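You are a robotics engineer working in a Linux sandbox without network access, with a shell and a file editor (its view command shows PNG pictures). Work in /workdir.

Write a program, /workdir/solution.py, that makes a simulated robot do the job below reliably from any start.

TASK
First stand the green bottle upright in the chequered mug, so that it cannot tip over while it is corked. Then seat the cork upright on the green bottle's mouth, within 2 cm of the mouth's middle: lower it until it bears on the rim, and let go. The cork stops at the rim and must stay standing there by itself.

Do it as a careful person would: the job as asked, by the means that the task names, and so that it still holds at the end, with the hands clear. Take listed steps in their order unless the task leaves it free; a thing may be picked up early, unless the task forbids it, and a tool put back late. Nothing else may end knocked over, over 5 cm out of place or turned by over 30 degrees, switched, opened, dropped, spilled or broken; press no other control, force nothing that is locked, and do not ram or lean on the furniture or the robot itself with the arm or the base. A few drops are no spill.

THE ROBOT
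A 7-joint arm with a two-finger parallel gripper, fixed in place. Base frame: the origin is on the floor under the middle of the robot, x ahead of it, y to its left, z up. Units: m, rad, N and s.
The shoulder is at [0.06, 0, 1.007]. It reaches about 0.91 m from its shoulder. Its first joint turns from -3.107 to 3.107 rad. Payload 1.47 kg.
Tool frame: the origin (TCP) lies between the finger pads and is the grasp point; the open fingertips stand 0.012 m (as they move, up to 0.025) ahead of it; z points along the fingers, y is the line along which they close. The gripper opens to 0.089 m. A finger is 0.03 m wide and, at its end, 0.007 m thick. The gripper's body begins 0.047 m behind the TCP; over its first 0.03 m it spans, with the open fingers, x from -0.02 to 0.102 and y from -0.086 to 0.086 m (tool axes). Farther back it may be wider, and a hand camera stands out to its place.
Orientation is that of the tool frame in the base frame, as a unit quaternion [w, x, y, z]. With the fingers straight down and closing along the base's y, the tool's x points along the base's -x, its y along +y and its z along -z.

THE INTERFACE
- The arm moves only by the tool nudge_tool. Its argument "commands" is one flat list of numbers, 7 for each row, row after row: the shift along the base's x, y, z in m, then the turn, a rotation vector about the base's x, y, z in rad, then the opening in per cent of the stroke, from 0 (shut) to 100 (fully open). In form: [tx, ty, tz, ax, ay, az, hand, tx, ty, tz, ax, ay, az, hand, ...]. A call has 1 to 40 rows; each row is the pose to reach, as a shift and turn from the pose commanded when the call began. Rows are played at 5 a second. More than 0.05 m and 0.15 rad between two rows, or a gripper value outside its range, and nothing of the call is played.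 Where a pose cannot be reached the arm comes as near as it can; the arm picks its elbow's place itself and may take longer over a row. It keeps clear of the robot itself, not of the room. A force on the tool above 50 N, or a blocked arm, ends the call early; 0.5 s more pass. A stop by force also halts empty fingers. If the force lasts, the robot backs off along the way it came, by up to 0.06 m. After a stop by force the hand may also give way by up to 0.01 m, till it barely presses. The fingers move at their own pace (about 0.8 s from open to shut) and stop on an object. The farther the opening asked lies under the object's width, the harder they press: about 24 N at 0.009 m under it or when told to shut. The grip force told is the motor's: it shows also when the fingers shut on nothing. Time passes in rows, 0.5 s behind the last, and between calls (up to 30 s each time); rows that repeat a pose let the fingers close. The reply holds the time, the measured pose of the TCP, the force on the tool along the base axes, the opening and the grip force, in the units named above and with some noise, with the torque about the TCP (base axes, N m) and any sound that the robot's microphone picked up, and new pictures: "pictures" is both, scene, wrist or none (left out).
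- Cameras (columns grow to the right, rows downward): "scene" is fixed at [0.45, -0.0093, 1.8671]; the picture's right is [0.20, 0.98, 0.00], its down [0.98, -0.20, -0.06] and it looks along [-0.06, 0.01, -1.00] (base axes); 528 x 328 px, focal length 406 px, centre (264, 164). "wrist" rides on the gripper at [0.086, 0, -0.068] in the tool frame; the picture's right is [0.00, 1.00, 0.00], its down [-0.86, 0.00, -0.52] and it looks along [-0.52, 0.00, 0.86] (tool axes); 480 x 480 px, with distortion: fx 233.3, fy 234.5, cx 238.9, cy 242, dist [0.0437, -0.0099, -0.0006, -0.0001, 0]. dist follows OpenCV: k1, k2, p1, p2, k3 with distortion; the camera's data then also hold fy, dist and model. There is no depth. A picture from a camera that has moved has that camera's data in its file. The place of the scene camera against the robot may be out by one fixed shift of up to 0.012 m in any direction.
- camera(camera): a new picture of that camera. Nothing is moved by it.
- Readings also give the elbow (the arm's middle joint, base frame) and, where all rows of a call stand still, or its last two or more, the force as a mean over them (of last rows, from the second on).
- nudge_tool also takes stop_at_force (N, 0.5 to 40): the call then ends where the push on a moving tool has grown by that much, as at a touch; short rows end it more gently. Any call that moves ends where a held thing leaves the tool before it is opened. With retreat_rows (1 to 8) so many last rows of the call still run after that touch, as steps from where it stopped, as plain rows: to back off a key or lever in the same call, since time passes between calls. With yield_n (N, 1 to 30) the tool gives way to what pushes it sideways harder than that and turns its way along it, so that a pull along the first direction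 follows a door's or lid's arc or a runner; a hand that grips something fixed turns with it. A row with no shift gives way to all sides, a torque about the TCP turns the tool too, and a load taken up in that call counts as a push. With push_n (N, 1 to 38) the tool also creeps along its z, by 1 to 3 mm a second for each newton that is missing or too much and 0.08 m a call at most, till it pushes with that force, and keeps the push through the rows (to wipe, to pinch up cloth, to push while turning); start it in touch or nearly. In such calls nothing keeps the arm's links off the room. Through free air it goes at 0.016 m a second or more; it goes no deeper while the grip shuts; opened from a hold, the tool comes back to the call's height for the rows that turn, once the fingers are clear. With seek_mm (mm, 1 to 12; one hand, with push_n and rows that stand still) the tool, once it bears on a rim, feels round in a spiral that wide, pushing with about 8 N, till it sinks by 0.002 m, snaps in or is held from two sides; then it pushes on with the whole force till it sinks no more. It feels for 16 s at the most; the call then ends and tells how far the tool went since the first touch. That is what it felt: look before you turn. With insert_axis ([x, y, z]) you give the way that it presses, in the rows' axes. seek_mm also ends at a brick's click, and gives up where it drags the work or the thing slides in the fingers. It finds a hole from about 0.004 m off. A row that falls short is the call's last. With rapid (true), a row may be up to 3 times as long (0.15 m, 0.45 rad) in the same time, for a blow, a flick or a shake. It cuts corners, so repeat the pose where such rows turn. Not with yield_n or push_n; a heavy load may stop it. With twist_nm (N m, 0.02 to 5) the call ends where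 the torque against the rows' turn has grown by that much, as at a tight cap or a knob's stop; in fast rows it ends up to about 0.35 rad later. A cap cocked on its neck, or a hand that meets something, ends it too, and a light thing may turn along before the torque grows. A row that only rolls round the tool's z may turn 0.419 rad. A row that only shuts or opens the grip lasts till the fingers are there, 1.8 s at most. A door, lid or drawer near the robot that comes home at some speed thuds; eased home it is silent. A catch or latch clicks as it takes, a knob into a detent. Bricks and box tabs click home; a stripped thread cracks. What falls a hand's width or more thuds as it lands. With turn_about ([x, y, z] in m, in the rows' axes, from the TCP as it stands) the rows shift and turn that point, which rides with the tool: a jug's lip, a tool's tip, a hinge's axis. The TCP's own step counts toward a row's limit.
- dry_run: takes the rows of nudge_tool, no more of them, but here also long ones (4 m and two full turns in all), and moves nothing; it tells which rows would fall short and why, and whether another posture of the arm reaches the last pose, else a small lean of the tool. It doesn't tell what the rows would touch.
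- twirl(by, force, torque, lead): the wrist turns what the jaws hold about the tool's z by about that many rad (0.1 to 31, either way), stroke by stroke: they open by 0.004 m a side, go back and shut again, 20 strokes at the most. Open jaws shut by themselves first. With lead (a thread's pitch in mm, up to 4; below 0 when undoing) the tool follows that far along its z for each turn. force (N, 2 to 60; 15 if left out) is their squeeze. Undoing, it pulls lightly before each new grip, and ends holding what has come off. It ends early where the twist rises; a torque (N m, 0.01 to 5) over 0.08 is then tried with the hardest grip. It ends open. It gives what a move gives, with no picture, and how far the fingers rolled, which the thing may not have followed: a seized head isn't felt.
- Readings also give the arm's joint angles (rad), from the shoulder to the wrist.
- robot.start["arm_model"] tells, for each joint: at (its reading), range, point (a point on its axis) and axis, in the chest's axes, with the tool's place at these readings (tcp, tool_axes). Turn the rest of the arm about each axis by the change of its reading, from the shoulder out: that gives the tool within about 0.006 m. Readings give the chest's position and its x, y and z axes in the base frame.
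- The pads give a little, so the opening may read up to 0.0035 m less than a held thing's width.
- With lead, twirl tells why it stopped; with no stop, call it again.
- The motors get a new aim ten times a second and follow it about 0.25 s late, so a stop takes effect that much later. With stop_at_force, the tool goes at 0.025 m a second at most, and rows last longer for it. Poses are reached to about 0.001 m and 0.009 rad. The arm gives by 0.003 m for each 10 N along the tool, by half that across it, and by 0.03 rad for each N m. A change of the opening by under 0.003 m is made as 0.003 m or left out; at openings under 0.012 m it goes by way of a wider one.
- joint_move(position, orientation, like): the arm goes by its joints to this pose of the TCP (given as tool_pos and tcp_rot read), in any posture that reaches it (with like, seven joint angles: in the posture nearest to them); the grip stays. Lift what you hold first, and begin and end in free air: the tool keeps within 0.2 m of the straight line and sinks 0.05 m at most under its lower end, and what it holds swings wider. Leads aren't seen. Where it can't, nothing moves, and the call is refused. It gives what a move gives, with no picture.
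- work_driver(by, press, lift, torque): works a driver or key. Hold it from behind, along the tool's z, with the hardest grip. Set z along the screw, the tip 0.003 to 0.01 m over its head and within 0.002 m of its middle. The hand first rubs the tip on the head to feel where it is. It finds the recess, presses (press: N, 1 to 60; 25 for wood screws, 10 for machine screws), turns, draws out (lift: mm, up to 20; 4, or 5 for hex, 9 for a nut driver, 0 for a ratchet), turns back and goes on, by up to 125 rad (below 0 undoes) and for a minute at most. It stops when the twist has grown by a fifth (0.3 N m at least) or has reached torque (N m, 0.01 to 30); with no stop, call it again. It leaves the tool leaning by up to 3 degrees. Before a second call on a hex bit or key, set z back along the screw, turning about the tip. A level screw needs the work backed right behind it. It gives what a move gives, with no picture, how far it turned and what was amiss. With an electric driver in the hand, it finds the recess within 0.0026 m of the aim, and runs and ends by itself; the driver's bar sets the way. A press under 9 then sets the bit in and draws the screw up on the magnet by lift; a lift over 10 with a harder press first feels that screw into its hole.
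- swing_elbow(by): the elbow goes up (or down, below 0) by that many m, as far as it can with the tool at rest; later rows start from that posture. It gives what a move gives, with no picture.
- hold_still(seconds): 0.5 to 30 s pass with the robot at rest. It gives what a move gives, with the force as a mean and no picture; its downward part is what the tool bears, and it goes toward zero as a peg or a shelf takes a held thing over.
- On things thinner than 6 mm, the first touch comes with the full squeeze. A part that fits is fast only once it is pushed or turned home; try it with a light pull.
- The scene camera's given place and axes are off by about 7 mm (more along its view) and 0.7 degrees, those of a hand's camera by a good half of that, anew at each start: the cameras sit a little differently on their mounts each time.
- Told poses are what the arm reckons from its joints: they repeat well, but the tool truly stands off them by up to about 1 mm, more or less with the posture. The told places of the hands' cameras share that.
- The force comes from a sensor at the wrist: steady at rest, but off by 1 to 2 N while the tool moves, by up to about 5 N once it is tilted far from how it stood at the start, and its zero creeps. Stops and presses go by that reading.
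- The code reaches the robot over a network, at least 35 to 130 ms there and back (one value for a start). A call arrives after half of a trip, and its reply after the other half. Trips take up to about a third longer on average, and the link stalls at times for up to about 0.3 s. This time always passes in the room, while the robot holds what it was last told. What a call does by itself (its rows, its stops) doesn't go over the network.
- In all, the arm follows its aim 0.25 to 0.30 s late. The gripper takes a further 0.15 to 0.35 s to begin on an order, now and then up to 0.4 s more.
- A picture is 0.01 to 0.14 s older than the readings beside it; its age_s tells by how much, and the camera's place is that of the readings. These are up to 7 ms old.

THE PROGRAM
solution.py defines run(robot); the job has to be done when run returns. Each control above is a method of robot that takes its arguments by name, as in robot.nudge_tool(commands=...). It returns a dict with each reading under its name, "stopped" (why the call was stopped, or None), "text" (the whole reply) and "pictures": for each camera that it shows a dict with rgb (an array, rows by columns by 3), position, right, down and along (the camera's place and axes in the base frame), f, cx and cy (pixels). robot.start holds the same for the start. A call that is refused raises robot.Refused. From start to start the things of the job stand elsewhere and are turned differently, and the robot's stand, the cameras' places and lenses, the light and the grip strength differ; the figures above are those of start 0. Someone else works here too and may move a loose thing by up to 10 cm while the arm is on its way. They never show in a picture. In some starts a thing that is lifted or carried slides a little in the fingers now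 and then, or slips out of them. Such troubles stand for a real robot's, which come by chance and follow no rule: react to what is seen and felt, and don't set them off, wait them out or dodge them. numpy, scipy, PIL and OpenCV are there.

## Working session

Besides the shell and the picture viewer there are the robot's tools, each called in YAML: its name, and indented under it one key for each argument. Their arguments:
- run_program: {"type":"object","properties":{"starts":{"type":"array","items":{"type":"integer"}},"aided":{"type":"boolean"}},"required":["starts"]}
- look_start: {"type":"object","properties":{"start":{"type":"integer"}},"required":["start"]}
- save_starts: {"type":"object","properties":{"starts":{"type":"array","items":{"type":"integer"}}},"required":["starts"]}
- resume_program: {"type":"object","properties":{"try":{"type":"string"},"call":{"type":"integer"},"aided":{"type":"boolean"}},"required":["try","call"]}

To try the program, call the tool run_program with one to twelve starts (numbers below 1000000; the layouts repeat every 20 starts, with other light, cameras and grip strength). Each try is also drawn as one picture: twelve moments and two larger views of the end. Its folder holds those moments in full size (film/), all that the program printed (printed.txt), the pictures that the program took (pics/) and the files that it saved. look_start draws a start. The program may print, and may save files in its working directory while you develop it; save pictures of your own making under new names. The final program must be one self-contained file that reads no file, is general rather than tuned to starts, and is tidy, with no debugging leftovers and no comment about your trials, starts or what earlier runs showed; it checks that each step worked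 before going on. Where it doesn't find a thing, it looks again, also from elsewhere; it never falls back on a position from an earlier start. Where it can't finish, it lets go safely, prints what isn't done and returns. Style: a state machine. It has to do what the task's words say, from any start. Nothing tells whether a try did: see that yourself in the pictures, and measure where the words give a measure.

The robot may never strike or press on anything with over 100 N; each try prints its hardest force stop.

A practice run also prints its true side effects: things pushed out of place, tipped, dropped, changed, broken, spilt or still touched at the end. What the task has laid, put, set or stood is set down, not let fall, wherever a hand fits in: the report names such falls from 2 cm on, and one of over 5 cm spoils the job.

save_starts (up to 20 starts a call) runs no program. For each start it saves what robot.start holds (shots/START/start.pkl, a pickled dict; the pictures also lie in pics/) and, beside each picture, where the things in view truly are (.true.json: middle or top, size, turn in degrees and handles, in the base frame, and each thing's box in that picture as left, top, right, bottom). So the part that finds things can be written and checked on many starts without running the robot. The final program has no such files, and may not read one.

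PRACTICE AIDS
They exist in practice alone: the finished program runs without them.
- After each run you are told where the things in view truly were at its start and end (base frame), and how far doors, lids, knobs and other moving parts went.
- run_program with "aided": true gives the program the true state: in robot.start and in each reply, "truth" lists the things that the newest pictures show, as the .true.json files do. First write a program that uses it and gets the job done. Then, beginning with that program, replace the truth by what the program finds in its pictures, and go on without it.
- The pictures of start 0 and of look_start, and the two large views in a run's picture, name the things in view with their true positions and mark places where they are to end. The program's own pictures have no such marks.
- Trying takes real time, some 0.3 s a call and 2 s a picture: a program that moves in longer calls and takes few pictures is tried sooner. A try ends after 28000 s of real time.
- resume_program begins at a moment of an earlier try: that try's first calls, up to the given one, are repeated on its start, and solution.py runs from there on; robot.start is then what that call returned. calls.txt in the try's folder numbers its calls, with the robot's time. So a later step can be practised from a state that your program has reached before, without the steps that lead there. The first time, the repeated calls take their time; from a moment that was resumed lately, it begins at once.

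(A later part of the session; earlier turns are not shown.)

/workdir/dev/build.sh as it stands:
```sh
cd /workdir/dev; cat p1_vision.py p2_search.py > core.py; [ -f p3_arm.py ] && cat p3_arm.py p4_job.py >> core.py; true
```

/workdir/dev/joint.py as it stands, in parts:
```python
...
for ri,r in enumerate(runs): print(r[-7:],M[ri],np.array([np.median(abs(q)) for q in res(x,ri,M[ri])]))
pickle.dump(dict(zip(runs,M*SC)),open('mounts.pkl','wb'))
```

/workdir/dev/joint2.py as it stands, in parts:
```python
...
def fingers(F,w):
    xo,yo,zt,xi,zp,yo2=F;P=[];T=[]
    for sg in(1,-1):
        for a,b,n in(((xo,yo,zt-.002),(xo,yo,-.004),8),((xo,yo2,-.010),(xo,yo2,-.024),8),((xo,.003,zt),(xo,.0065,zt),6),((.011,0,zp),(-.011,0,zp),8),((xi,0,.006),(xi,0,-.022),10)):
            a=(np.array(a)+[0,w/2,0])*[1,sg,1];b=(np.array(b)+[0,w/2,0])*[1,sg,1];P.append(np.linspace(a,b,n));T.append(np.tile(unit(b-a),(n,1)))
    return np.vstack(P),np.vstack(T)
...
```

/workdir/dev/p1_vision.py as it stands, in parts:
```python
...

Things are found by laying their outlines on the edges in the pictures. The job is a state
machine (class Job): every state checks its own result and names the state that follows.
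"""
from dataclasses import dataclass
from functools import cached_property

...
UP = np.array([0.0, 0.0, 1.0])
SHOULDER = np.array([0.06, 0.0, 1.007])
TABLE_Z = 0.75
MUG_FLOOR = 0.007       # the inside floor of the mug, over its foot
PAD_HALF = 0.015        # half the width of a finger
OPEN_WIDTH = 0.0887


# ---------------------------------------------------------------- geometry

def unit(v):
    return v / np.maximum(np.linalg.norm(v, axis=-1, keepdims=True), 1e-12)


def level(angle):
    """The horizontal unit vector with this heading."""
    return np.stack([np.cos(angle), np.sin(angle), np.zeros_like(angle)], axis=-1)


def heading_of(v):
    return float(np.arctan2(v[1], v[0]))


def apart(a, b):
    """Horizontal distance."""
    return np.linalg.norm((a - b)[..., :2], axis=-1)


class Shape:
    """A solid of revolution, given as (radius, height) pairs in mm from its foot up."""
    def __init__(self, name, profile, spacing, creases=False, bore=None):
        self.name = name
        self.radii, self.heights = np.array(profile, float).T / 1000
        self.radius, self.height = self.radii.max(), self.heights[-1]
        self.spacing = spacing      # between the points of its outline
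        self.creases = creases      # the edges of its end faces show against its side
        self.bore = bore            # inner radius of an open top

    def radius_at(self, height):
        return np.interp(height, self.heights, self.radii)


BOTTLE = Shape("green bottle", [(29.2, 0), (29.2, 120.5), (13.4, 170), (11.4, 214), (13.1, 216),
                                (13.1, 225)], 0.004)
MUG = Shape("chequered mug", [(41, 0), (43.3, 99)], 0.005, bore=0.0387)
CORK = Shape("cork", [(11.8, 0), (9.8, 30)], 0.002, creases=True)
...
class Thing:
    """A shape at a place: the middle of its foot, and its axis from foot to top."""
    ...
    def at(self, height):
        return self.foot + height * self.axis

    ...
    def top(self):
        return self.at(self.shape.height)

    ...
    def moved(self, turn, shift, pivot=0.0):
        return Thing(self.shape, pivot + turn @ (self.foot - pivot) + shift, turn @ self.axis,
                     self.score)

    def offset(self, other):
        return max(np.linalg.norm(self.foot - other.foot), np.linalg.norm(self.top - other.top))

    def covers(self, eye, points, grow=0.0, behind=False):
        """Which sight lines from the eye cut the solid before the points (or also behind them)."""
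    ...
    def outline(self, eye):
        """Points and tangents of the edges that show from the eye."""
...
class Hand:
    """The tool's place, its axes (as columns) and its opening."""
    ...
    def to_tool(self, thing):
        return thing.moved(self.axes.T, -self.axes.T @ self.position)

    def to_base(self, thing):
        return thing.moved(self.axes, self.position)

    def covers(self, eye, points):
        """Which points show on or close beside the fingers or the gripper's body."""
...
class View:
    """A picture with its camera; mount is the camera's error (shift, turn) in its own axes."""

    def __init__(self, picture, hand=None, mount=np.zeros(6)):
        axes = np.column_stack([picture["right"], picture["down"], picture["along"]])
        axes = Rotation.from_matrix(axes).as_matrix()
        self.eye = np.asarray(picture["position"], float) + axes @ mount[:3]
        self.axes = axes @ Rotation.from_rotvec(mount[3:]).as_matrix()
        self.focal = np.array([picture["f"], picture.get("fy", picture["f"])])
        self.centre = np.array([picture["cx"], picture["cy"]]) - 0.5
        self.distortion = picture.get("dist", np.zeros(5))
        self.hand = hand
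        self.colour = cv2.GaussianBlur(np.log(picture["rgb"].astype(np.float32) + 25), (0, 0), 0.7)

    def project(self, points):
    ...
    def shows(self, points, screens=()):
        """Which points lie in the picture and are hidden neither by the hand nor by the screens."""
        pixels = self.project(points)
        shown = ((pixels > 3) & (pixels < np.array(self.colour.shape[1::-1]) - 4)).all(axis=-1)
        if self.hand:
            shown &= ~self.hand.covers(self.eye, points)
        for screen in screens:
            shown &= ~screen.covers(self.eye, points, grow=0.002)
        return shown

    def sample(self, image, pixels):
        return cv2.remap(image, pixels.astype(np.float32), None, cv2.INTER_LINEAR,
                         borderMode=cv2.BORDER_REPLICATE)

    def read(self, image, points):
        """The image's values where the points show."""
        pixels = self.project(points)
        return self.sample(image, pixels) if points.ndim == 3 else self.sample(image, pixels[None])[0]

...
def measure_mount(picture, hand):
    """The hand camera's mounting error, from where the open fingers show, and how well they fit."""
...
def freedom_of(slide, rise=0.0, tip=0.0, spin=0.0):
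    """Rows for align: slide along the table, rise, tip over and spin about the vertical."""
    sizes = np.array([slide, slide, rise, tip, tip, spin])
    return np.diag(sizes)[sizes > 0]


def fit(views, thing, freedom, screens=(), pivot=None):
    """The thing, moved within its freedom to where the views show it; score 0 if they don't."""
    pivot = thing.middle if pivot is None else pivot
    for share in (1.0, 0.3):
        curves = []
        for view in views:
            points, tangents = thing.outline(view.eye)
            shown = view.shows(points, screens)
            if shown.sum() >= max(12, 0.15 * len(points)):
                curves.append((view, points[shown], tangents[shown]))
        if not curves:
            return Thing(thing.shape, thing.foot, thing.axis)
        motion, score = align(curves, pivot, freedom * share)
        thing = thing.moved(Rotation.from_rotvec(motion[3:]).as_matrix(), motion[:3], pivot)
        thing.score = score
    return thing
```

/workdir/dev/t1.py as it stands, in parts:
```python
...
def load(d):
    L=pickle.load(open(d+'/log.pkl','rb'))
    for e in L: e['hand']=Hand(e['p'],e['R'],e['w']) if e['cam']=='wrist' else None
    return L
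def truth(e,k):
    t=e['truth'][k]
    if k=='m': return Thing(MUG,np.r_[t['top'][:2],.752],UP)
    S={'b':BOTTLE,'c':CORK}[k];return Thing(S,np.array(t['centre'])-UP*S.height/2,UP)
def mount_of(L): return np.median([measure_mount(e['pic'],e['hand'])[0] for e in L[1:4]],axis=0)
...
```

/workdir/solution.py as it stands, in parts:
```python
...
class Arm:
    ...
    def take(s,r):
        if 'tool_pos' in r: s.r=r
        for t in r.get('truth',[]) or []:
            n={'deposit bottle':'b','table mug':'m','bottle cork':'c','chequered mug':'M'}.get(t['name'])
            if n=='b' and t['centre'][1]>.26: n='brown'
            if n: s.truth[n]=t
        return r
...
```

View /workdir/dev/z.png

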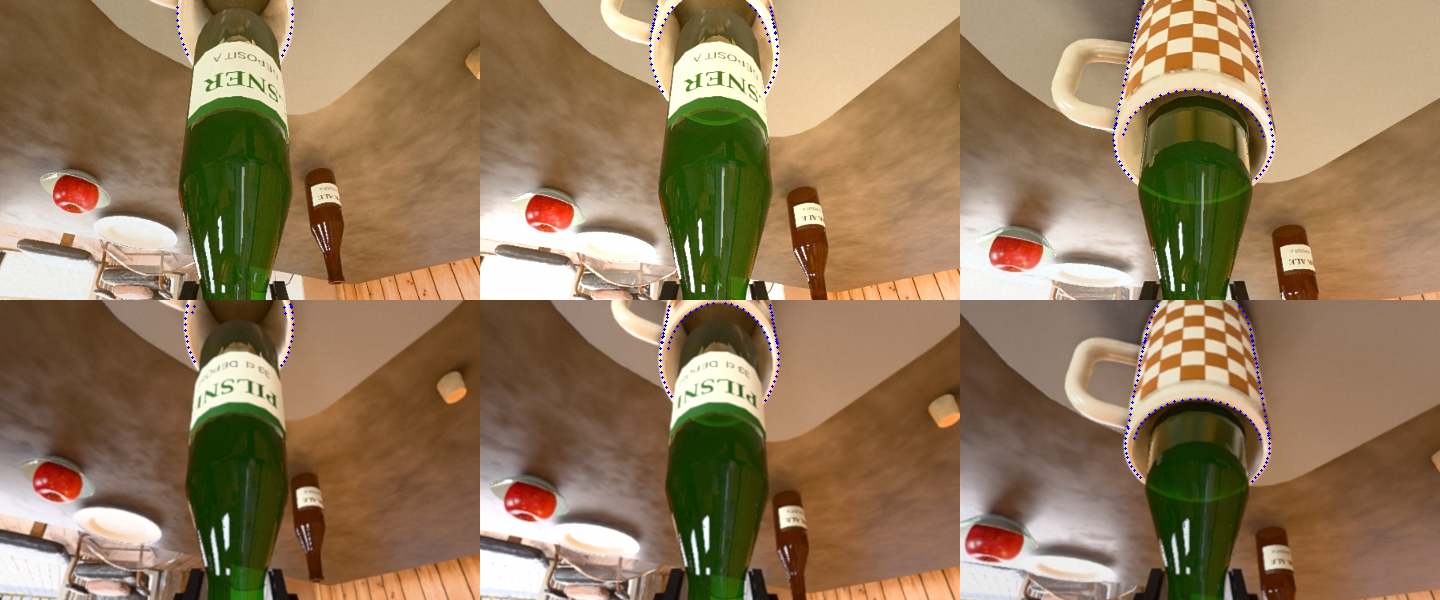

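```bash
cd /workdir/dev
python3 - <<'E'
s=open('p1_vision.py').read()
s=s.replace("from dataclasses import dataclass\n","from collections import Counter\nfrom dataclasses import dataclass\n")
s=s.replace('''BOTTLE = Shape("green bottle", [(29.2, 0), (29.2, 120.5), (13.4, 170), (11.4, 214), (13.1, 216),
                                (13.1, 225)], 0.004)
''','''BOTTLE_PROFILE = [(29.2, 0), (29.2, 120.5), (13.4, 170), (11.4, 214), (13.1, 216), (13.1, 225)]
BOTTLE = Shape("green bottle", BOTTLE_PROFILE, 0.004)
OTHER_BOTTLE = Shape("other bottle", BOTTLE_PROFILE, 0.004)
''')
s=s.replace("MUG_FLOOR = 0.007 ","MUG_FLOOR = 0.006 ")
s=s.replace('''        self.hand = hand
        self.colour''','''        self.hand = hand
        self.screens = []       # what the hand holds
        self.colour''')
s=s.replace('''        if self.hand:
            shown &= ~self.hand.covers(self.eye, points)
        for screen in screens:
            shown &= ~screen.covers(self.eye, points, grow=0.002)
        return shown
''','''        shown &= ~self.hand.covers(self.eye, points)
        for screen in (*self.screens, *screens):
            shown &= ~screen.covers(self.eye, points, grow=0.002)
        return shown

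    def edges(self, thing, screens=()):
        """Points and tangents of the thing's outline in sight, and their share of the whole."""
        points, tangents = thing.outline(self.eye)
        shown = self.shows(points, screens)
        return points[shown], tangents[shown], shown.mean()
''')
s=s.replace("def __init__(self, picture, hand=None, mount=np.zeros(6)):","def __init__(self, picture, hand, mount):")
s=s.replace('''picture.get("fy", picture["f"])''','''picture["fy"]''').replace('''picture.get("dist", np.zeros(5))''','''picture["dist"]''')
s=s.replace('''"""A picture with its camera; mount is the camera's error (shift, turn) in its own axes."""''','''"""A picture of the hand camera; mount is that camera's error (shift, turn) in its own axes."""''')
s=s.replace('''        pixels = self.project(points)
        return self.sample(image, pixels) if points.ndim == 3 else self.sample(image, pixels[None])[0]
''','''        return self.sample(image, self.project(points)[None])[0]
''')
s=s.replace('''            points, tangents = thing.outline(view.eye)
            shown = view.shows(points, screens)
            if shown.sum() >= max(12, 0.15 * len(points)):
                curves.append((view, points[shown], tangents[shown]))
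''','''            points, tangents, share_shown = view.edges(thing, screens)
            if share_shown >= IN_SIGHT:
                curves.append((view, points, tangents))
''')
s=s.replace('''OPEN_WIDTH = 0.0887
''','''OPEN_WIDTH = 0.0887
IN_SIGHT = 0.15         # the share of a thing's outline that must show for it to be judged
CLEAR = 0.6             # the share of what shows that must lie on edges for it to count as seen
''')
open('p1_vision.py','w').write(s)
E
cat > p2_search.py <<'E'


# ---------------------------------------------------------------- finding things

TILE = 0.06


def standing(shape):
    return [Thing(shape, TABLE_Z * UP, UP)]


def square(half, step):
    ticks = np.arange(-half, half + 1e-9, step)
    return np.array([(x, y, 0.0) for x in ticks for y in ticks])


def likeness(views, thing, shifts, screens):
    """For each shift of the thing, how well the grain of the views runs along its outline."""
    total, weight = np.zeros(len(shifts)), 0.5
    for view in views:
        if not view.shows(np.array([thing.foot, thing.middle, thing.top])).any():
            continue
        points, tangents, share = view.edges(thing, screens)
        if share:
            pixels = view.project(points)
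            x, y = unit(view.project(points + 1e-4 * tangents) - pixels).T
            slopes = (view.project(points + 1e-3 * np.eye(3)[:, None]) - pixels) * 1e3
            grain = view.sample(view.grain, pixels + np.tensordot(shifts, slopes, 1))
            wanted = np.column_stack([y * y - x * x, -2 * x * y])
            total += share * np.tensordot(grain, wanted) / len(points)
            weight += share
    return total / weight


def scan(views, pose, centre, radius):
    """The pose, slid to its best place in each tile of the table that lies about the centre."""
    shifts = square(TILE / 2, 0.003)
    tiles = square(TILE * np.ceil(radius / TILE), TILE) + centre * [1, 1, 0]
    for tile in tiles[(apart(tiles, centre) < radius + TILE / 2) & (tiles[:, 0] > 0.2)]:
        guess = pose.moved(np.eye(3), tile)
        scores = likeness(views, guess, shifts, ())
        guess.score = scores.max()
        yield guess.moved(np.eye(3), shifts[scores.argmax()])


def coloured_right(views, thing, screens):
    """Whether the thing has the colours of its kind in the views."""
    votes = []
    for view in views:
        if thing.shape is MUG:
            around = level(heading_of(view.eye - thing.foot) + np.linspace(-0.7, 0.7, 9))
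            spots = thing.at(np.tile([0.03, 0.05, 0.07], 3)[:, None]) + MUG.radius * around
        else:
            spots = thing.at(thing.shape.height * np.linspace(0.45, 0.95, 9)[:, None])
        red, green, blue = view.read(view.colour, spots).T
        if thing.shape is MUG:
            right = view.read(view.chequering, spots) > 0.03
        elif thing.shape is CORK:
            right = (red > green) & (red < green + 0.6) & (green > blue + 0.1) & (green > 4.2)
        else:
            right = (green > np.maximum(red, blue)) == (thing.shape is BOTTLE)
        votes.extend(right[view.shows(spots, screens)])
    return len(votes) > 0 and np.mean(votes) > 0.6


def search(views, poses, centre, radius, screens):
    """The thing that the views show best in one of these poses about the centre, or None."""
    guesses = [guess for pose in poses for guess in scan(views, pose, centre, radius)]
    guesses = [guess for guess in sorted(guesses, key=lambda guess: -guess.score)[:40]
               if guess.score > 0.15 and coloured_right(views, guess, screens)]
    best, best_likeness = None, 0.42
    for guess in guesses[:6]:
        freedom = freedom_of(0.003, rise=0.001, spin=0.1 * np.sin(guess.lean))
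        thing = fit(views, guess, freedom, screens)
        alike = likeness(views, thing, np.zeros((1, 3)), screens)[0]
        if thing.score > CLEAR and alike > best_likeness and coloured_right(views, thing, screens):
            best, best_likeness = thing, alike
    return best
E
sh build.sh
sed -i 's/np.zeros(6))$/np.zeros(6))/' t1.py
cat > t2.py <<'E'
from t1 import *
from collections import defaultdict
E=defaultdict(list);t0=time.time()
for r in sorted(glob.glob('../runs/003_*')):
    L=load(r);m=mount_of(L);I={e['tag']:i for i,e in enumerate(L) if e['cam']=='wrist'}
    for tags,ks in ((['start','home','mug'],'mbBc'),(['b_pre'],'b'),(['b_pre2'],'b'),(['b_at'],'b'),(['c_high'],'c'),(['c_pre2'],'c'),(['c_at'],'c'),(['b_top'],'m'),(['b_top','b_back'],'m'),(['c_over'],'m'),(['c_back','c_over','b_top'],'C')):
        if tags[0] not in I: continue
        V=[View(L[I[t]]['pic'],L[I[t]]['hand'],m) for t in tags];e=L[I[tags[-1]]]
        for k in ks:
            if k=='C':
                for v in V[:2]:
                    f=search([v],standing(CORK),SHOULDER,.92,[truth(e,'m'),truth(e,'b')]);E['nocork',k].append('ok' if f is None else f'FALSE{np.round(f.foot*1000)}')
                continue
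            t=truth(e,k) if k!='B' else Thing(OTHER_BOTTLE,truth(e,'m').foot*[1,1,0]+[.17,.29,.75],UP)
            f=search(V,standing(t.shape),*((SHOULDER,.92) if len(tags)==3 else (t.foot+np.random.uniform(-.06,.06,3),.13)),())
            E['+'.join(tags),k].append('--' if f is None else f"{apart(f.foot,t.foot)*1000:.0f}/{(f.foot-t.foot)[2]*1000:.0f}({likeness(V,f,np.zeros((1,3)),())[0]*100:.0f})")
for k in E: print(k,' '.join(E[k]))
print(time.time()-t0)
E
python3 t2.py
```

```text
/workdir/dev/core.py:223: RuntimeWarning: Mean of empty slice.
  return points[shown], tangents[shown], shown.mean()
numpy/_core/_methods.py:144: RuntimeWarning: invalid value encountered in scalar divide
  ret = ret.dtype.type(ret / rcount)
Traceback (most recent call last):
  File "/workdir/dev/t2.py", line 15, in <module>
    f=search(V,standing(t.shape),*((SHOULDER,.92) if len(tags)==3 else (t.foot+np.random.uniform(-.06,.06,3),.13)),())
  File "/workdir/dev/core.py", line 393, in search
    guesses = [guess for pose in poses for guess in scan(views, pose, centre, radius)]
                                                    ~~~~^^^^^^^^^^^^^^^^^^^^^^^^^^^^^
  File "/workdir/dev/core.py", line 366, in scan
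    scores = likeness(views, guess, shifts, ())
  File "/workdir/dev/core.py", line 353, in likeness
    grain = view.sample(view.grain, pixels + np.tensordot(shifts, slopes, 1))
  File "/workdir/dev/core.py", line 226, in sample
    return cv2.remap(image, pixels.astype(np.float32), None, cv2.INTER_LINEAR,
           ~~~~~~~~~^^^^^^^^^^^^^^^^^^^^^^^^^^^^^^^^^^^^^^^^^^^^^^^^^^^^^^^^^^
cv2.error: OpenCV(4.12.0) /io/opencv/modules/imgproc/src/imgwarp.cpp:1703: error: (-215:Assertion failed) !_map1.empty() in function 'remap'
```

```bash
cd /workdir/dev; sed -i 's/return points\[shown\], tangents\[shown\], shown.mean()/return points[shown], tangents[shown], shown.sum() \/ max(len(shown), 1)/' p1_vision.py; sh build.sh; python3 t2.py
```

```text
('start+home+mug', 'm') 3/6(56) 1/5(62) 1/3(65) 1/6(66) 1/4(59) 2/2(60) 1/3(64) 2/2(60) 1/4(60) 2/4(71) 3/1(66) 2/5(73)
('start+home+mug', 'b') 9/-2(59) 6/-2(64) 5/-3(69) 2/-1(58) 6/-1(71) 0/-1(61) 2/2(58) 1/-0(62) 4/-1(69) 2/0(69) 3/-1(50) 2/-1(54)
('start+home+mug', 'B') 8/1(67) 4/0(68) 4/-2(73) 8/-1(73) 5/-1(71) 5/-4(74) 2/0(71) 4/-3(73) 5/-1(69) 4/-1(64) 2/-2(72) 4/-3(73)
('start+home+mug', 'c') 5/2(63) 1/1(63) 2/-1(71) 1/2(69) 1/-0(62) 2/-2(68) 1/0(50) 3/-3(69) 2/-0(70) 3/-0(71) 1/-3(72) 1/-1(69)
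('b_pre', 'b') 3/-0(52) 5/-1(57) 1/-1(56) 2/-1(56) 4/-1(55) 1/0(54) 4/-2(55) 1/-1(60) 3/-1(55) 2/-1(55) 1/-1(55) 2/-1(54)
('b_pre2', 'b') 3/1(52) 3/-0(54) 2/0(56) 2/-0(57) 3/-0(51) 1/0(54) 3/-2(50) 1/-0(58) 2/0(53) 2/-1(55) 1/-0(57) 1/-1(54)
('b_at', 'b') 1/2(47) 1/1(51) 1/2(51) 1/0(52) 2/1(52) 1/1(47) 2/1(52) 1/0(54) 1/1(54) 2/0(51) 1/1(51) 1/1(53)
('c_high', 'c') 5/-1(57) 2/-0(52) 1/-1(50) 1/-0(57) 1/-0(59) 0/-0(59) 1/-0(46) 1/-1(53) 1/-0(58) 1/-1(58) 0/-0(49)
('c_pre2', 'c') 2/1(62) 1/-0(59) 1/0(59) 1/1(61) 1/-1(58) 1/-0(60) 0/-0(61) 0/1(61) 2/-1(61) 0/-0(61) 0/-1(60)
('c_at', 'c') 2/1(58) 1/-0(57) 1/0(57) 1/0(59) 1/0(57) 1/-0(58) 0/-0(57) 1/0(58) 2/-2(59) 1/-0(58) 1/-1(57)
('b_top', 'm') 4/-2(54) 2/-2(49) 0/-3(51) 1/-3(55) 1/-2(52) 1/-0(45) 1/-3(49) 3/-4(45) 2/-3(55) 2/-2(50) 1/-2(53)
('b_top+b_back', 'm') 4/-2(66) 3/-2(59) 1/-2(59) 1/-3(64) 1/-2(60) 1/3(57) 1/-4(57) 4/-3(56) 3/-2(64) 2/-3(58) 1/1(63)
('c_over', 'm') 3/-2(57) 1/-1(53) 1/-2(57) 0/-3(57) 1/-2(57) 1/-1(57) 1/-3(54) 1/-2(58) 2/-2(57) 2/-1(58) 1/-2(55)
('nocork', 'C') ok ok ok ok ok ok ok ok ok ok ok ok ok ok ok ok ok ok ok ok ok ok
65.37313103675842
```

```bash
cd /workdir/dev
python3 - <<'E'
s=open('p1_vision.py').read()
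s=s.replace("MUG_FLOOR = 0.006       # the inside floor of the mug, over its foot","MUG_FLOOR = 0.008       # the inside floor of the mug, over the table")
s=s.replace("[(41, 0), (43.3, 99)]","[(41, 0), (43.3, 101)]")
open('p1_vision.py','w').write(s)
s=open('p2_search.py').read()
s=s.replace("freedom_of(0.003, rise=0.001, spin=0.1 * np.sin(guess.lean))","freedom_of(0.003, spin=0.1 * np.sin(guess.lean))")
open('p2_search.py','w').write(s)
E
cat > p3_arm.py <<'E'


# ---------------------------------------------------------------- the arm

SWING = np.radians(28)      # the hand's usual heading off straight out: clear of the wrist's stop
# Balls (x, y, z, radius; tool frame) that wrap the open fingers, the hand, its camera and the wrist.
HAND_BALLS = np.array([(0, 0.05, -0.005, 0.022), (0, -0.05, -0.005, 0.022),
                       (0, 0.055, -0.07, 0.035), (0, -0.055, -0.07, 0.035), (0, 0, -0.085, 0.04),
                       (0.08, 0.025, -0.072, 0.034), (0.08, -0.025, -0.072, 0.034),
                       (0.02, 0, -0.14, 0.06), (0, 0, -0.22, 0.06), (0, 0, -0.3, 0.07)])


class Slipped(Exception):
    """The held thing has left the fingers."""


class Blocked(Exception):
    """A move has not got to its end."""


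def bearing(place):
    """The direction from the shoulder to the place."""
    return heading_of(place - SHOULDER)


def within(place, radius):
    """The place, drawn in toward the shoulder until it lies within the radius."""
    return place - level(bearing(place)) * max(0.0, apart(place, SHOULDER) - radius)


@dataclass
class Pose:
    """A pose of the tool whose fingers close horizontally. They lean by tilt from straight down
    toward the heading; the camera sits behind them and looks toward the heading."""
    position: np.ndarray
    heading: float
    tilt: float

    @classmethod
    def swung(cls, position, tilt, swing=SWING):
        return cls(position, bearing(position) + swing % (2 * np.pi), tilt)

    @property
    def axes(self):
        y = level(self.heading + np.pi / 2)
        z = np.sin(self.tilt) * level(self.heading) - np.cos(self.tilt) * UP
        return np.column_stack([np.cross(y, z), y, z])

    @property
    def balls(self):
        return self.position + HAND_BALLS[:, :3] @ self.axes.T

    @property
    def sag(self):
        """How far the hand reaches below the TCP."""
        return self.position[2] - (self.balls[:, 2] - HAND_BALLS[:, 3]).min()

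    def shifted(self, shift):
        return Pose(self.position + shift, self.heading, self.tilt)

    def at_height(self, z):
        return self.shifted((z - self.position[2]) * UP)

    def toward(self, goal, share):
        return Pose(self.position + share * (goal.position - self.position),
                    self.heading + share * (goal.heading - self.heading),
                    self.tilt + share * (goal.tilt - self.tilt))

    def turn_to(self, goal):
        return abs(goal.heading - self.heading) + abs(goal.tilt - self.tilt)

    def room(self, thing):
        """The gap between the hand and the thing, whichever way the mug's handle points."""
        height = np.clip((self.balls - thing.foot) @ thing.axis, 0, thing.shape.height)
        radius = thing.shape.radius_at(height) + (0.035 if thing.shape is MUG else 0.0)
        outer = self.balls - thing.at(height[:, None])
        along = outer @ thing.axis
        across = np.linalg.norm(outer - along[:, None] * thing.axis, axis=1)
        return (np.hypot(np.maximum(across - radius, 0), along) - HAND_BALLS[:, 3]).min()


class Arm:
    """The robot's moves, each of them checked."""

    def __init__(self, robot):
        self.robot = robot
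        self.reading = robot.start
        self.opening = 100.0
        self.loaded = False

    @property
    def hand(self):
        axes = Rotation.from_quat(np.roll(self.reading["tcp_rot"], -1)).as_matrix()
        return Hand(np.array(self.reading["tool_pos"]), axes, self.reading["gripper_width"])

    @property
    def pose(self):
        hand = self.hand
        heading = heading_of(hand.axes[:, 1]) - np.pi / 2
        tilt = np.arctan2(hand.axes[:, 2] @ level(heading), -hand.axes[2, 2])
        return Pose.swung(hand.position, tilt, heading - bearing(hand.position))

    def picture(self):
        return self.robot.camera(camera="wrist")["pictures"]["wrist"]

    def unfold(self, pose):
        """Go by the joints to the pose, with the elbow up."""
        quaternion = np.roll(Rotation.from_matrix(pose.axes).as_quat(), 1)
        self.reading = self.robot.joint_move(
            position=pose.position.tolist(), orientation=quaternion.tolist(),
            like=[0.0, -0.3, 0.0, 1.8, 0.0, 1.7, 2.6])

    def split(self, route, step, turn):
        """The route as poses that lie at most a step and a turn apart."""
        poses = []
        for last, goal in zip([self.pose, *route], route):
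            length = np.linalg.norm(goal.position - last.position)
            count = int(np.ceil(max(length / step, last.turn_to(goal) / turn, 1)))
            poses += [last.toward(goal, (k + 1) / count) for k in range(count)]
        return poses

    def rows(self, poses):
        hand = self.hand
        return [float(value) for pose in poses for value in
                (*(pose.position - hand.position),
                 *Rotation.from_matrix(pose.axes @ hand.axes.T).as_rotvec(), self.opening)]

    def reaches(self, route):
        reply = self.robot.dry_run(commands=self.rows(self.split(route, 0.15, 0.5)))
        return "would fall short" not in reply["text"]

    def play(self, poses, **options):
        self.reading = self.robot.nudge_tool(commands=self.rows(poses), **options)
        if self.loaded and self.hand.width < 0.008:
            raise Slipped

    def move(self, *route, step=0.03):
        """Go through free air along the route."""
        poses = self.split(route, step, 0.1)
        for first in range(0, len(poses), 25):
            part = poses[first:first + 25]
            self.play(part + part[-1:])
            if self.reading["stopped"] or np.linalg.norm(self.hand.position - part[-1].position) > 0.015:
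                raise Blocked

    def feel(self, goal, force, step=0.005):
        """Go slowly toward the goal; tells whether a touch ended the move."""
        poses = self.split([goal], step, 0.05)
        for first in range(0, len(poses), 40):
            self.play(poses[first:first + 40], stop_at_force=force)
            if self.reading["stopped"]:
                return True
        return False

    def set_fingers(self, width):
        self.opening = float(np.clip(100 * width / OPEN_WIDTH, 0, 100))
        self.loaded = False
        self.reading = self.robot.nudge_tool(commands=[0, 0, 0, 0, 0, 0, self.opening] * 3)
E
cat > p4_job.py <<'E'


# ---------------------------------------------------------------- the job

GRIP_HEIGHT = {BOTTLE: 0.2, CORK: 0.035}        # of the TCP over the thing's foot
GRIP_WIDTH = {BOTTLE: (0.019, 0.038), CORK: (0.015, 0.028)}
EASY_REACH = 0.66       # from the shoulder; within it the hand can rise at any tilt
HEADROOM = 0.025
LOOKOUTS = [Pose.swung(SHOULDER * [1, 1, 0] + radius * level(np.radians(angle)) + 1.15 * UP, 0.0)
            for radius, angle in ((0.4, 20), (0.4, -12), (0.4, -45), (0.5, -25), (0.5, 5),
                                  (0.5, 35), (0.35, 55), (0.3, 0))]
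MAX_VISITS = 14


class Job:
    """The state machine. Each state is a method that returns the next state.

    unfold -> survey, then for the bottle and after it for the cork:
    approach -> close_in -> grip -> carry -> aim -> lower -> release -> check.
    A thing that is not where it was leads to find, one that slips out to after_slip.
    """

    def __init__(self, robot):
        self.arm = Arm(robot)
        self.mounts = []        # measurements of the hand camera's mounting error
        self.things = {}        # what stands about, by shape
        self.last_seen = {}     # where to begin looking for a thing that is missing
        self.piece = BOTTLE     # the shape to be placed next
        self.grasp = None
        self.held = None        # the piece in the tool's frame, while it is gripped
        self.trouble = None

    def run(self):
        state, visits = self.unfold, Counter()
        while state:
            visits[state, self.piece] += 1
            if visits[state, self.piece] > MAX_VISITS:
                state = self.fail(f"the step '{state.__name__}' keeps failing")
            if self.trouble:
                return self.give_up()
            try:
                state = state()
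            except Slipped:
                state = self.after_slip
            except (Blocked, self.arm.robot.Refused):
                state = self.after_block
        print("The green bottle stands in the mug and the cork stands on its mouth.")

    def fail(self, trouble):
        self.trouble = trouble
        return self.give_up

    # ------------------------------------------------------------ seeing

    def others(self, *shapes):
        return [thing for shape, thing in self.things.items() if shape not in shapes]

    def forget(self, shape):
        if shape in self.things:
            self.last_seen[shape] = self.things.pop(shape).middle

    def snap(self):
        """A picture with the hand's pose; the first ones with open fingers calibrate the camera."""
        picture, hand = self.arm.picture(), self.arm.hand
        if len(self.mounts) < 5 and hand.width > OPEN_WIDTH - 0.001:
            mount, score = measure_mount(picture, hand)
            if score > 0.8:
                self.mounts.append(mount)
        return picture, hand

    def view_of(self, picture, hand):
        return View(picture, hand, np.median(self.mounts or [np.zeros(6)], axis=0))

    def look(self):
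        """A new view. It also tells how the held piece sits in the fingers by now."""
        view = self.view_of(*self.snap())
        if self.held:
            freedom = freedom_of(0.0015, rise=0.004, tip=0.03)
            seen = fit([view], view.hand.to_base(self.held), freedom, self.others(),
                       pivot=view.hand.position)
            if seen.score > CLEAR:
                self.held = view.hand.to_tool(seen)
            view.screens = [view.hand.to_base(self.held)]
        return view

    def confirm(self, views, thing, freedom=freedom_of(0.004)):
        """Whether the views show the thing at about its place; it is then known at the new one."""
        seen = fit(views, thing, freedom, self.others(thing.shape))
        self.things[thing.shape] = seen if seen.score > CLEAR else thing
        if seen.score <= CLEAR:
            self.forget(thing.shape)
        return seen.score > CLEAR

    def locate(self, views, shape, centre=SHOULDER, radius=0.95):
        thing = search(views, standing(shape), centre, radius, self.others(shape))
        if thing:
            self.things[shape] = thing
        return thing is not None

    def track(self, view, shape):
        """Whether the view shows the thing, where it was or moved a little."""
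        return (self.confirm([view], self.things[shape])
                or self.locate([view], shape, self.last_seen[shape], 0.13))

    def seat(self):
        """The piece as it is to stand: on the floor of the mug, or on the bottle's mouth."""
        if self.piece is BOTTLE:
            return Thing(BOTTLE, self.things[MUG].at(MUG_FLOOR), UP)
        return Thing(CORK, self.things[BOTTLE].top, UP)

    def track_seat(self, view):
        """Whether the seat is there as far as the view can tell; its place is brought up to date."""
        if view.edges(self.things[MUG], self.others(MUG))[2] < IN_SIGHT:
            return True
        before = self.things[MUG].foot
        if not self.track(view, MUG):
            return False
        if self.piece is BOTTLE:
            return True
        shift = self.things[MUG].foot - before
        if np.linalg.norm(shift) > 0.005:
            self.things[BOTTLE] = self.things[BOTTLE].moved(np.eye(3), shift)
        return self.confirm([view], self.things[BOTTLE], freedom_of(0.003))

    # ------------------------------------------------------------ planning

    def route(self, goal):
        """The way to the goal: up, across over everything that stands about, and down."""
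        here = self.arm.pose
        if apart(here.position, goal.position) < 0.02 and here.turn_to(goal) < 0.15:
            return [goal]
        tallest = max([TABLE_Z + BOTTLE.height] + [thing.top[2] for thing in self.others()])
        z = tallest + max(here.sag, goal.sag)
        if self.held:
            line = np.linspace(here.position, goal.position, 30)
            below = [thing.top[2] for thing in self.others() if apart(line, thing.top).min() < 0.13]
            z = max(z, max([TABLE_Z + 0.05] + below) + np.linalg.norm(self.held.foot))
        route = []
        for end in (here, goal):
            if end.position[2] < z + HEADROOM - 0.005:
                over = within(end.position, EASY_REACH) - end.position
                route.append(end.shifted(over).at_height(z + HEADROOM))
        return route + [goal]

    def travel(self, goal):
        self.arm.move(*self.route(goal))

    def standoff(self, grasp, thing):
        """The pose back along the fingers from the grasp at which the hand is clear of the thing."""
        rise = thing.top[2] + grasp.sag + 0.02 - grasp.position[2]
        return grasp.shifted(-grasp.axes[:, 2] * max(rise, 0.045) / np.cos(grasp.tilt))

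    def plan_grasp(self, thing):
        """The first grasp of the thing that leaves room around the hand and is in reach."""
        tilts = (22, 35, 50, 62) if thing.shape is BOTTLE else (20, 30)
        around = [other for other in self.others(thing.shape)]
        for swing in np.radians((28, 60, -28, -60, 90, -90)):
            for tilt in np.radians(tilts):
                grasp = Pose.swung(thing.at(GRIP_HEIGHT[thing.shape]), tilt, swing)
                standoff = self.standoff(grasp, thing)
                if (all(pose.room(other) > 0.01 for pose in (grasp, standoff) for other in around)
                        and self.arm.reaches([*self.route(standoff), grasp, grasp.shifted(0.04 * UP)])):
                    return grasp
        return None

    def pose_over_seat(self, gap):
        """The pose that holds the piece upright with its foot this far over its seat."""
        axis, foot = self.held.axis, self.seat().foot
        pose = Pose.swung(foot + gap * UP, np.arctan2(-axis[0], -axis[2]))
        return pose.shifted(-pose.axes @ self.held.foot)

    def entry_gap(self):
        """How far over its seat the piece's foot is clear of it."""
        return (MUG.height - MUG_FLOOR if self.piece is BOTTLE else 0.0) + 0.015

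    def lookouts(self, shape):
        """Poses to look for the shape from: about where it was seen last, then all around."""
        poses = list(LOOKOUTS)
        if shape in self.last_seen:
            place = self.last_seen[shape]
            ahead, left = level(bearing(place) + SWING), level(bearing(place) + SWING + np.pi / 2)
            spots = [within(place - back * ahead + aside * left, 0.52)
                     for back, aside in ((0.06, -0.09), (0.1, 0.09), (0.18, 0.0))]
            poses = [Pose.swung(spot, 0.0).at_height(1.1) for spot in spots] + poses
        tilt = self.arm.pose.tilt if self.held else 0.0
        return [Pose(pose.position, pose.heading, tilt) for pose in poses]

    # ------------------------------------------------------------ states

    def unfold(self):
        self.arm.unfold(LOOKOUTS[0])
        self.arm.set_fingers(OPEN_WIDTH)
        return self.survey

    def survey(self):
        """Look over the table from three places and note what stands on it."""
        shots = []
        for pose in LOOKOUTS[:3]:
            self.travel(pose)
            shots.append(self.snap())
        views = [self.view_of(*shot) for shot in shots]
        for shape in (MUG, BOTTLE, OTHER_BOTTLE, CORK):
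            self.locate(views, shape)
        return self.resume

    def resume(self):
        """Go on with the piece, once it and its seat are known."""
        if MUG not in self.things or not (self.held or self.piece in self.things):
            return self.find
        if self.piece is CORK and BOTTLE not in self.things:
            return self.fail("the green bottle is no longer in the mug")
        return self.carry if self.held else self.approach

    def find(self):
        """Look for what is missing from one place after another."""
        shape = MUG if MUG not in self.things else self.piece
        views = []
        for pose in self.lookouts(shape):
            if not self.arm.reaches(self.route(pose)):
                continue
            self.travel(pose)
            views = views[-2:] + [self.look()]
            if len(views) > 1 and self.locate(views, shape):
                return self.resume
        return self.fail(f"the {shape.name} is not to be found")

    def approach(self):
        """Bring the open hand before the piece and see whether it is still there."""
        thing = self.things[self.piece]
        self.grasp = self.plan_grasp(thing)
        if self.grasp is None:
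            return self.fail(f"the {self.piece.name} is out of reach")
        self.travel(self.standoff(self.grasp, thing))
        if not self.track(self.look(), self.piece):
            return self.find
        if self.things[self.piece].offset(thing) > 0.012:
            return self.approach
        self.grasp = self.grasp.shifted(self.things[self.piece].foot - thing.foot)
        return self.close_in

    def close_in(self):
        """Bring the fingers round the piece and see that it is between them."""
        thing = self.things[self.piece]
        touched = self.arm.feel(self.grasp, force=4)
        if self.track(self.look(), self.piece) and not touched:
            if self.things[self.piece].offset(thing) < 0.004:
                return self.grip
        self.arm.move(self.standoff(self.grasp, thing), step=0.015)
        return self.resume

    def grip(self):
        """Shut the fingers, lift the piece a little and see that it has come along."""
        thing = self.things[self.piece]
        self.arm.set_fingers(0.0)
        narrowest, widest = GRIP_WIDTH[self.piece]
        if not narrowest < self.arm.hand.width < widest:
            self.arm.set_fingers(OPEN_WIDTH)
            self.arm.move(self.standoff(self.grasp, thing), step=0.015)
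            return self.approach
        self.forget(self.piece)
        self.held = self.arm.hand.to_tool(thing)
        self.held.foot[1] = 0.0
        self.arm.loaded = True
        self.arm.move(self.arm.pose.shifted(0.03 * UP), step=0.015)
        self.look()
        return self.carry

    def carry(self):
        """Take the piece to its seat; the bottle first stops beside the mug, which it would hide."""
        over = self.pose_over_seat(self.entry_gap() + HEADROOM)
        if self.piece is BOTTLE:
            side = over.axes[:, 1] * np.sign((self.arm.pose.position - over.position) @ over.axes[:, 1])
            over = over.shifted(0.09 * side - 0.04 * level(over.heading))
        self.travel(over)
        return self.aim if self.track_seat(self.look()) else self.resume

    def aim(self):
        """Hold the piece just over its seat until a look shows the two in line."""
        goal = self.pose_over_seat(self.entry_gap())
        if apart(self.arm.pose.position, goal.position) > 0.01:
            self.arm.move(goal.shifted(HEADROOM * UP), goal, step=0.02)
        else:
            self.arm.move(goal, step=0.01)
        if not self.track_seat(self.look()):
            return self.resume
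        miss = apart(self.arm.hand.to_base(self.held).foot, self.seat().foot)
        return self.lower if miss < 0.002 else self.aim

    def lower(self):
        """Lower the piece until it bears, and see that it does so on its seat."""
        start = self.arm.pose
        gap = self.arm.hand.to_base(self.held).foot[2] - self.seat().foot[2]
        touched = gap > 0.03 and self.arm.feel(start.shifted((0.012 - gap) * UP), force=3)
        touched = touched or self.arm.feel(start.shifted((-0.008 - gap) * UP), force=2, step=0.002)
        if self.track_seat(self.look()) and touched:
            miss = self.arm.hand.to_base(self.held).foot - self.seat().foot
            if abs(miss[2]) < 0.006 and apart(miss, 0.0) < (0.012 if self.piece is BOTTLE else 0.005):
                return self.release
        self.arm.move(start.shifted(HEADROOM * UP), step=0.015)
        return self.resume

    def release(self):
        """Let go and draw the hand back along the fingers."""
        thing = self.things[self.piece] = self.arm.hand.to_base(self.held)
        self.held = None
        self.arm.set_fingers(self.arm.hand.width + 0.035)
        self.arm.move(self.standoff(self.arm.pose, thing), step=0.015)
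        self.arm.set_fingers(OPEN_WIDTH)
        return self.check

    def check(self):
        """See from two places that the piece stands upright on its seat by itself."""
        views = [self.look()]
        pose = self.arm.pose
        self.arm.move(pose.shifted(0.04 * UP), pose.shifted(0.05 * UP + 0.07 * pose.axes[:, 1]))
        views.append(self.look())
        seat = self.seat()
        guess = Thing(self.piece, self.things[self.piece].foot * [1, 1, 0] + seat.foot * UP, UP)
        if not self.confirm(views, guess, freedom_of(0.003)):
            return self.find
        if apart(self.things[self.piece].foot, seat.foot) > 0.012:
            return self.approach
        if self.piece is CORK:
            return None
        self.piece = CORK
        return self.resume

    def after_slip(self):
        """The piece has fallen: get clear of it, and find out where it is."""
        print(f"The {self.piece.name} has slipped out of the fingers.")
        self.last_seen[self.piece] = self.arm.hand.to_base(self.held).middle
        self.held, self.arm.loaded = None, False
        self.arm.move(*self.route(self.lookouts(self.piece)[0]))
        self.arm.set_fingers(OPEN_WIDTH)
        return self.find

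    def after_block(self):
        """A move was stopped or refused: rise and look again."""
        self.arm.feel(self.arm.pose.shifted(0.04 * UP), force=10)
        if not self.held:
            self.forget(self.piece)
        return self.resume

    def give_up(self):
        """Set down what is held, get clear, and tell what is left undone."""
        left = "The green bottle is not in the mug, and the" if self.piece is BOTTLE else "The"
        print(f"{left} cork is not on the bottle: {self.trouble}.")


def run(robot):
    Job(robot).run()
E
cat > tail.py <<'E'


# ================================================================ development recorder
import pickle, time
np.set_printoptions(precision=4, suppress=True, linewidth=200)
_LOG = open('log.txt', 'w'); _SHOTS = []; _J = []
def _say(*a):
    print(*a, file=_LOG, flush=True)
def _fmt(t):
    return 'None' if t is None else f"{t.shape.name[-6:]} {t.foot} ax{np.round(t.axis, 3)} s{t.score:.2f}"
def _truth(r):
    out = {}
    for t in r.get('truth', []) or []:
        n = {'deposit bottle': 'b', 'table mug': 'm', 'bottle cork': 'c'}.get(t['name'])
        if n == 'b' and t['centre'][1] > .26: n = 'brown'
        if n: out[n] = t
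    return out
class _Robot:
    def __init__(s, robot):
        s._r = robot; s.start = robot.start; s.Refused = robot.Refused; s.n = 0; s.state = ''
    def __getattr__(s, name):
        def call(**kw):
            s.n += 1
            try: r = getattr(s._r, name)(**kw)
            except s.Refused as e:
                _say(f'  #{s.n} {name} REFUSED {e}'); raise
            if name == 'camera':
                h = _J[0].arm.hand; T = _truth(r)
                _SHOTS.append(dict(tag=s.state, cam='wrist', pic=r['pictures']['wrist'], p=h.position, R=h.axes, w=h.width, truth=T,
                                   things={k.name: (t.foot, t.axis) for k, t in _J[0].things.items()}))
                _say(f'  #{s.n} shot {len(_SHOTS)-1}', ' '.join(f"{k}{v.get('centre', v.get('top'))}{v.get('tilt', '')}" for k, v in T.items() if k != 'brown'))
            elif name == 'dry_run':
                _say(f'  #{s.n} dry', r['text'][:150])
            else:
                _say(f"  #{s.n} {name} t{r['time_s']} {r['tool_pos']} w{r['gripper_width']} F{r['ft_force']} q{np.round(r['joint angles'], 1)} {(r['stopped'] or '')[:70]}",
                     r['text'][r['text'].find('sound'):][:80].replace('\n', ' ') if 'sound' in r['text'] else '')
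            return r
        return call
def _wrap_state(name):
    f = getattr(Job, name)
    def g(self):
        self.arm.robot.state = name; _say(f'== {name} {self.piece.name}'); return f(self)
    g.__name__ = name
    setattr(Job, name, g)
for _n in 'unfold survey resume find approach close_in grip carry aim lower release check after_slip after_block give_up put_down'.split():
    if hasattr(Job, _n): _wrap_state(_n)
_fit, _search, _depth = fit, search, [0]
def fit(views, thing, *a, **k):
    t = _fit(views, thing, *a, **k)
    if not _depth[0]: _say('     fit', _fmt(t), 'd', np.round((t.foot - thing.foot) * 1000, 1))
    return t
def search(views, poses, *a, **k):
    _depth[0] = 1; t0 = time.process_time(); t = _search(views, poses, *a, **k); _depth[0] = 0
    _say('     search', poses[0].shape.name, len(poses), len(views), _fmt(t), f'{time.process_time() - t0:.1f}s'); return t
def run(robot):
    job = Job(_Robot(robot)); _J.append(job)
    try:
        if '_setup' in globals(): _setup(job)
        job.run()
    finally:
        pickle.dump(_SHOTS, open('log.pkl', 'wb')); pickle.dump(job.mounts, open('mounts.pkl', 'wb'))
E
cat > build.sh <<'E'
cd /workdir/dev; cat p1_vision.py p2_search.py p3_arm.py p4_job.py > core.py
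case "$1" in dev) cat core.py tail.py $2 > ../solution.py;; final) cp core.py ../solution.py;; esac
E
sh build.sh dev; python3 -c "
from core import *
for t in (0,20,22,35,50,62,-70,70): print(t, Pose(np.zeros(3),0,np.radians(t)).sag)"
```

```text
0 0.016999999999999998
20 0.017301536896070457
22 0.01736408072716606
35 0.02090716771927628
50 0.04900284755208742
62 0.07083385490813002
-70 0.020289899283371656
70 0.08454995934342452
```

run_program:
  starts: [0,1,2]
  aided: true

```text
start 0: the program ran to its end; ended at 96 s after 66 calls; force stops 0; side effects: none; picture: runs/004_start0/film.png
truly, at the start (base frame, m): deposit bottle middle [0.5, -0.268, 0.862], turned 175.0 degrees; table mug top [0.63, 0.11, 0.758], turned -75.0 degrees; bottle cork middle [0.55, 0.4, 0.765], turned -90.0 degrees
truly, at the end (base frame, m): deposit bottle middle [0.63, 0.109, 0.87], turned -147.0 degrees; bottle cork middle [0.631, 0.109, 0.998], turned -117.0 degrees; chequered mug middle [0.635, 0.092, 0.802], turned -75.0 degrees; place mat middle [0.596, 0.123, 0.751], turned -90.0 degrees; deposit bottle middle [0.8, 0.4, 0.862], turned -90.0 degrees
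The cork has slipped out of the fingers.
The green bottle stands in the mug and the cork stands on its mouth.

start 1: the program ran to its end; ended at 82 s after 53 calls; force stops 0; side effects: none; picture: runs/004_start1/film.png
truly, at the start (base frame, m): deposit bottle middle [0.802, -0.232, 0.862], turned -111.0 degrees; table mug top [0.58, 0.01, 0.758], turned -75.0 degrees; bottle cork middle [0.5, 0.3, 0.765], turned -90.0 degrees
truly, at the end (base frame, m): deposit bottle middle [0.582, 0.01, 0.87], turned -92.0 degrees; bottle cork middle [0.582, 0.01, 0.998], turned -123.0 degrees; chequered mug middle [0.585, -0.008, 0.802], turned -75.0 degrees; place mat middle [0.546, 0.023, 0.751], turned -90.0 degrees; deposit bottle middle [0.75, 0.3, 0.862], turned -90.0 degrees
The green bottle stands in the mug and the cork stands on its mouth.

start 2: the program ran to its end; ended at 80 s after 56 calls; force stops 0; side effects: none; picture: runs/004_start2/film.png
truly, at the start (base frame, m): deposit bottle middle [0.842, -0.147, 0.862], turned -162.0 degrees; table mug top [0.63, 0.06, 0.758], turned -75.0 degrees; bottle cork middle [0.55, 0.35, 0.765], turned -90.0 degrees
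truly, at the end (base frame, m): deposit bottle middle [0.631, 0.062, 0.87], turned -150.0 degrees; bottle cork middle [0.631, 0.061, 0.998], turned -119.0 degrees; chequered mug middle [0.635, 0.042, 0.802], turned -75.0 degrees; place mat middle [0.596, 0.073, 0.751], turned -90.0 degrees; deposit bottle middle [0.8, 0.35, 0.862], turned -90.0 degrees
The green bottle stands in the mug and the cork stands on its mouth.
```

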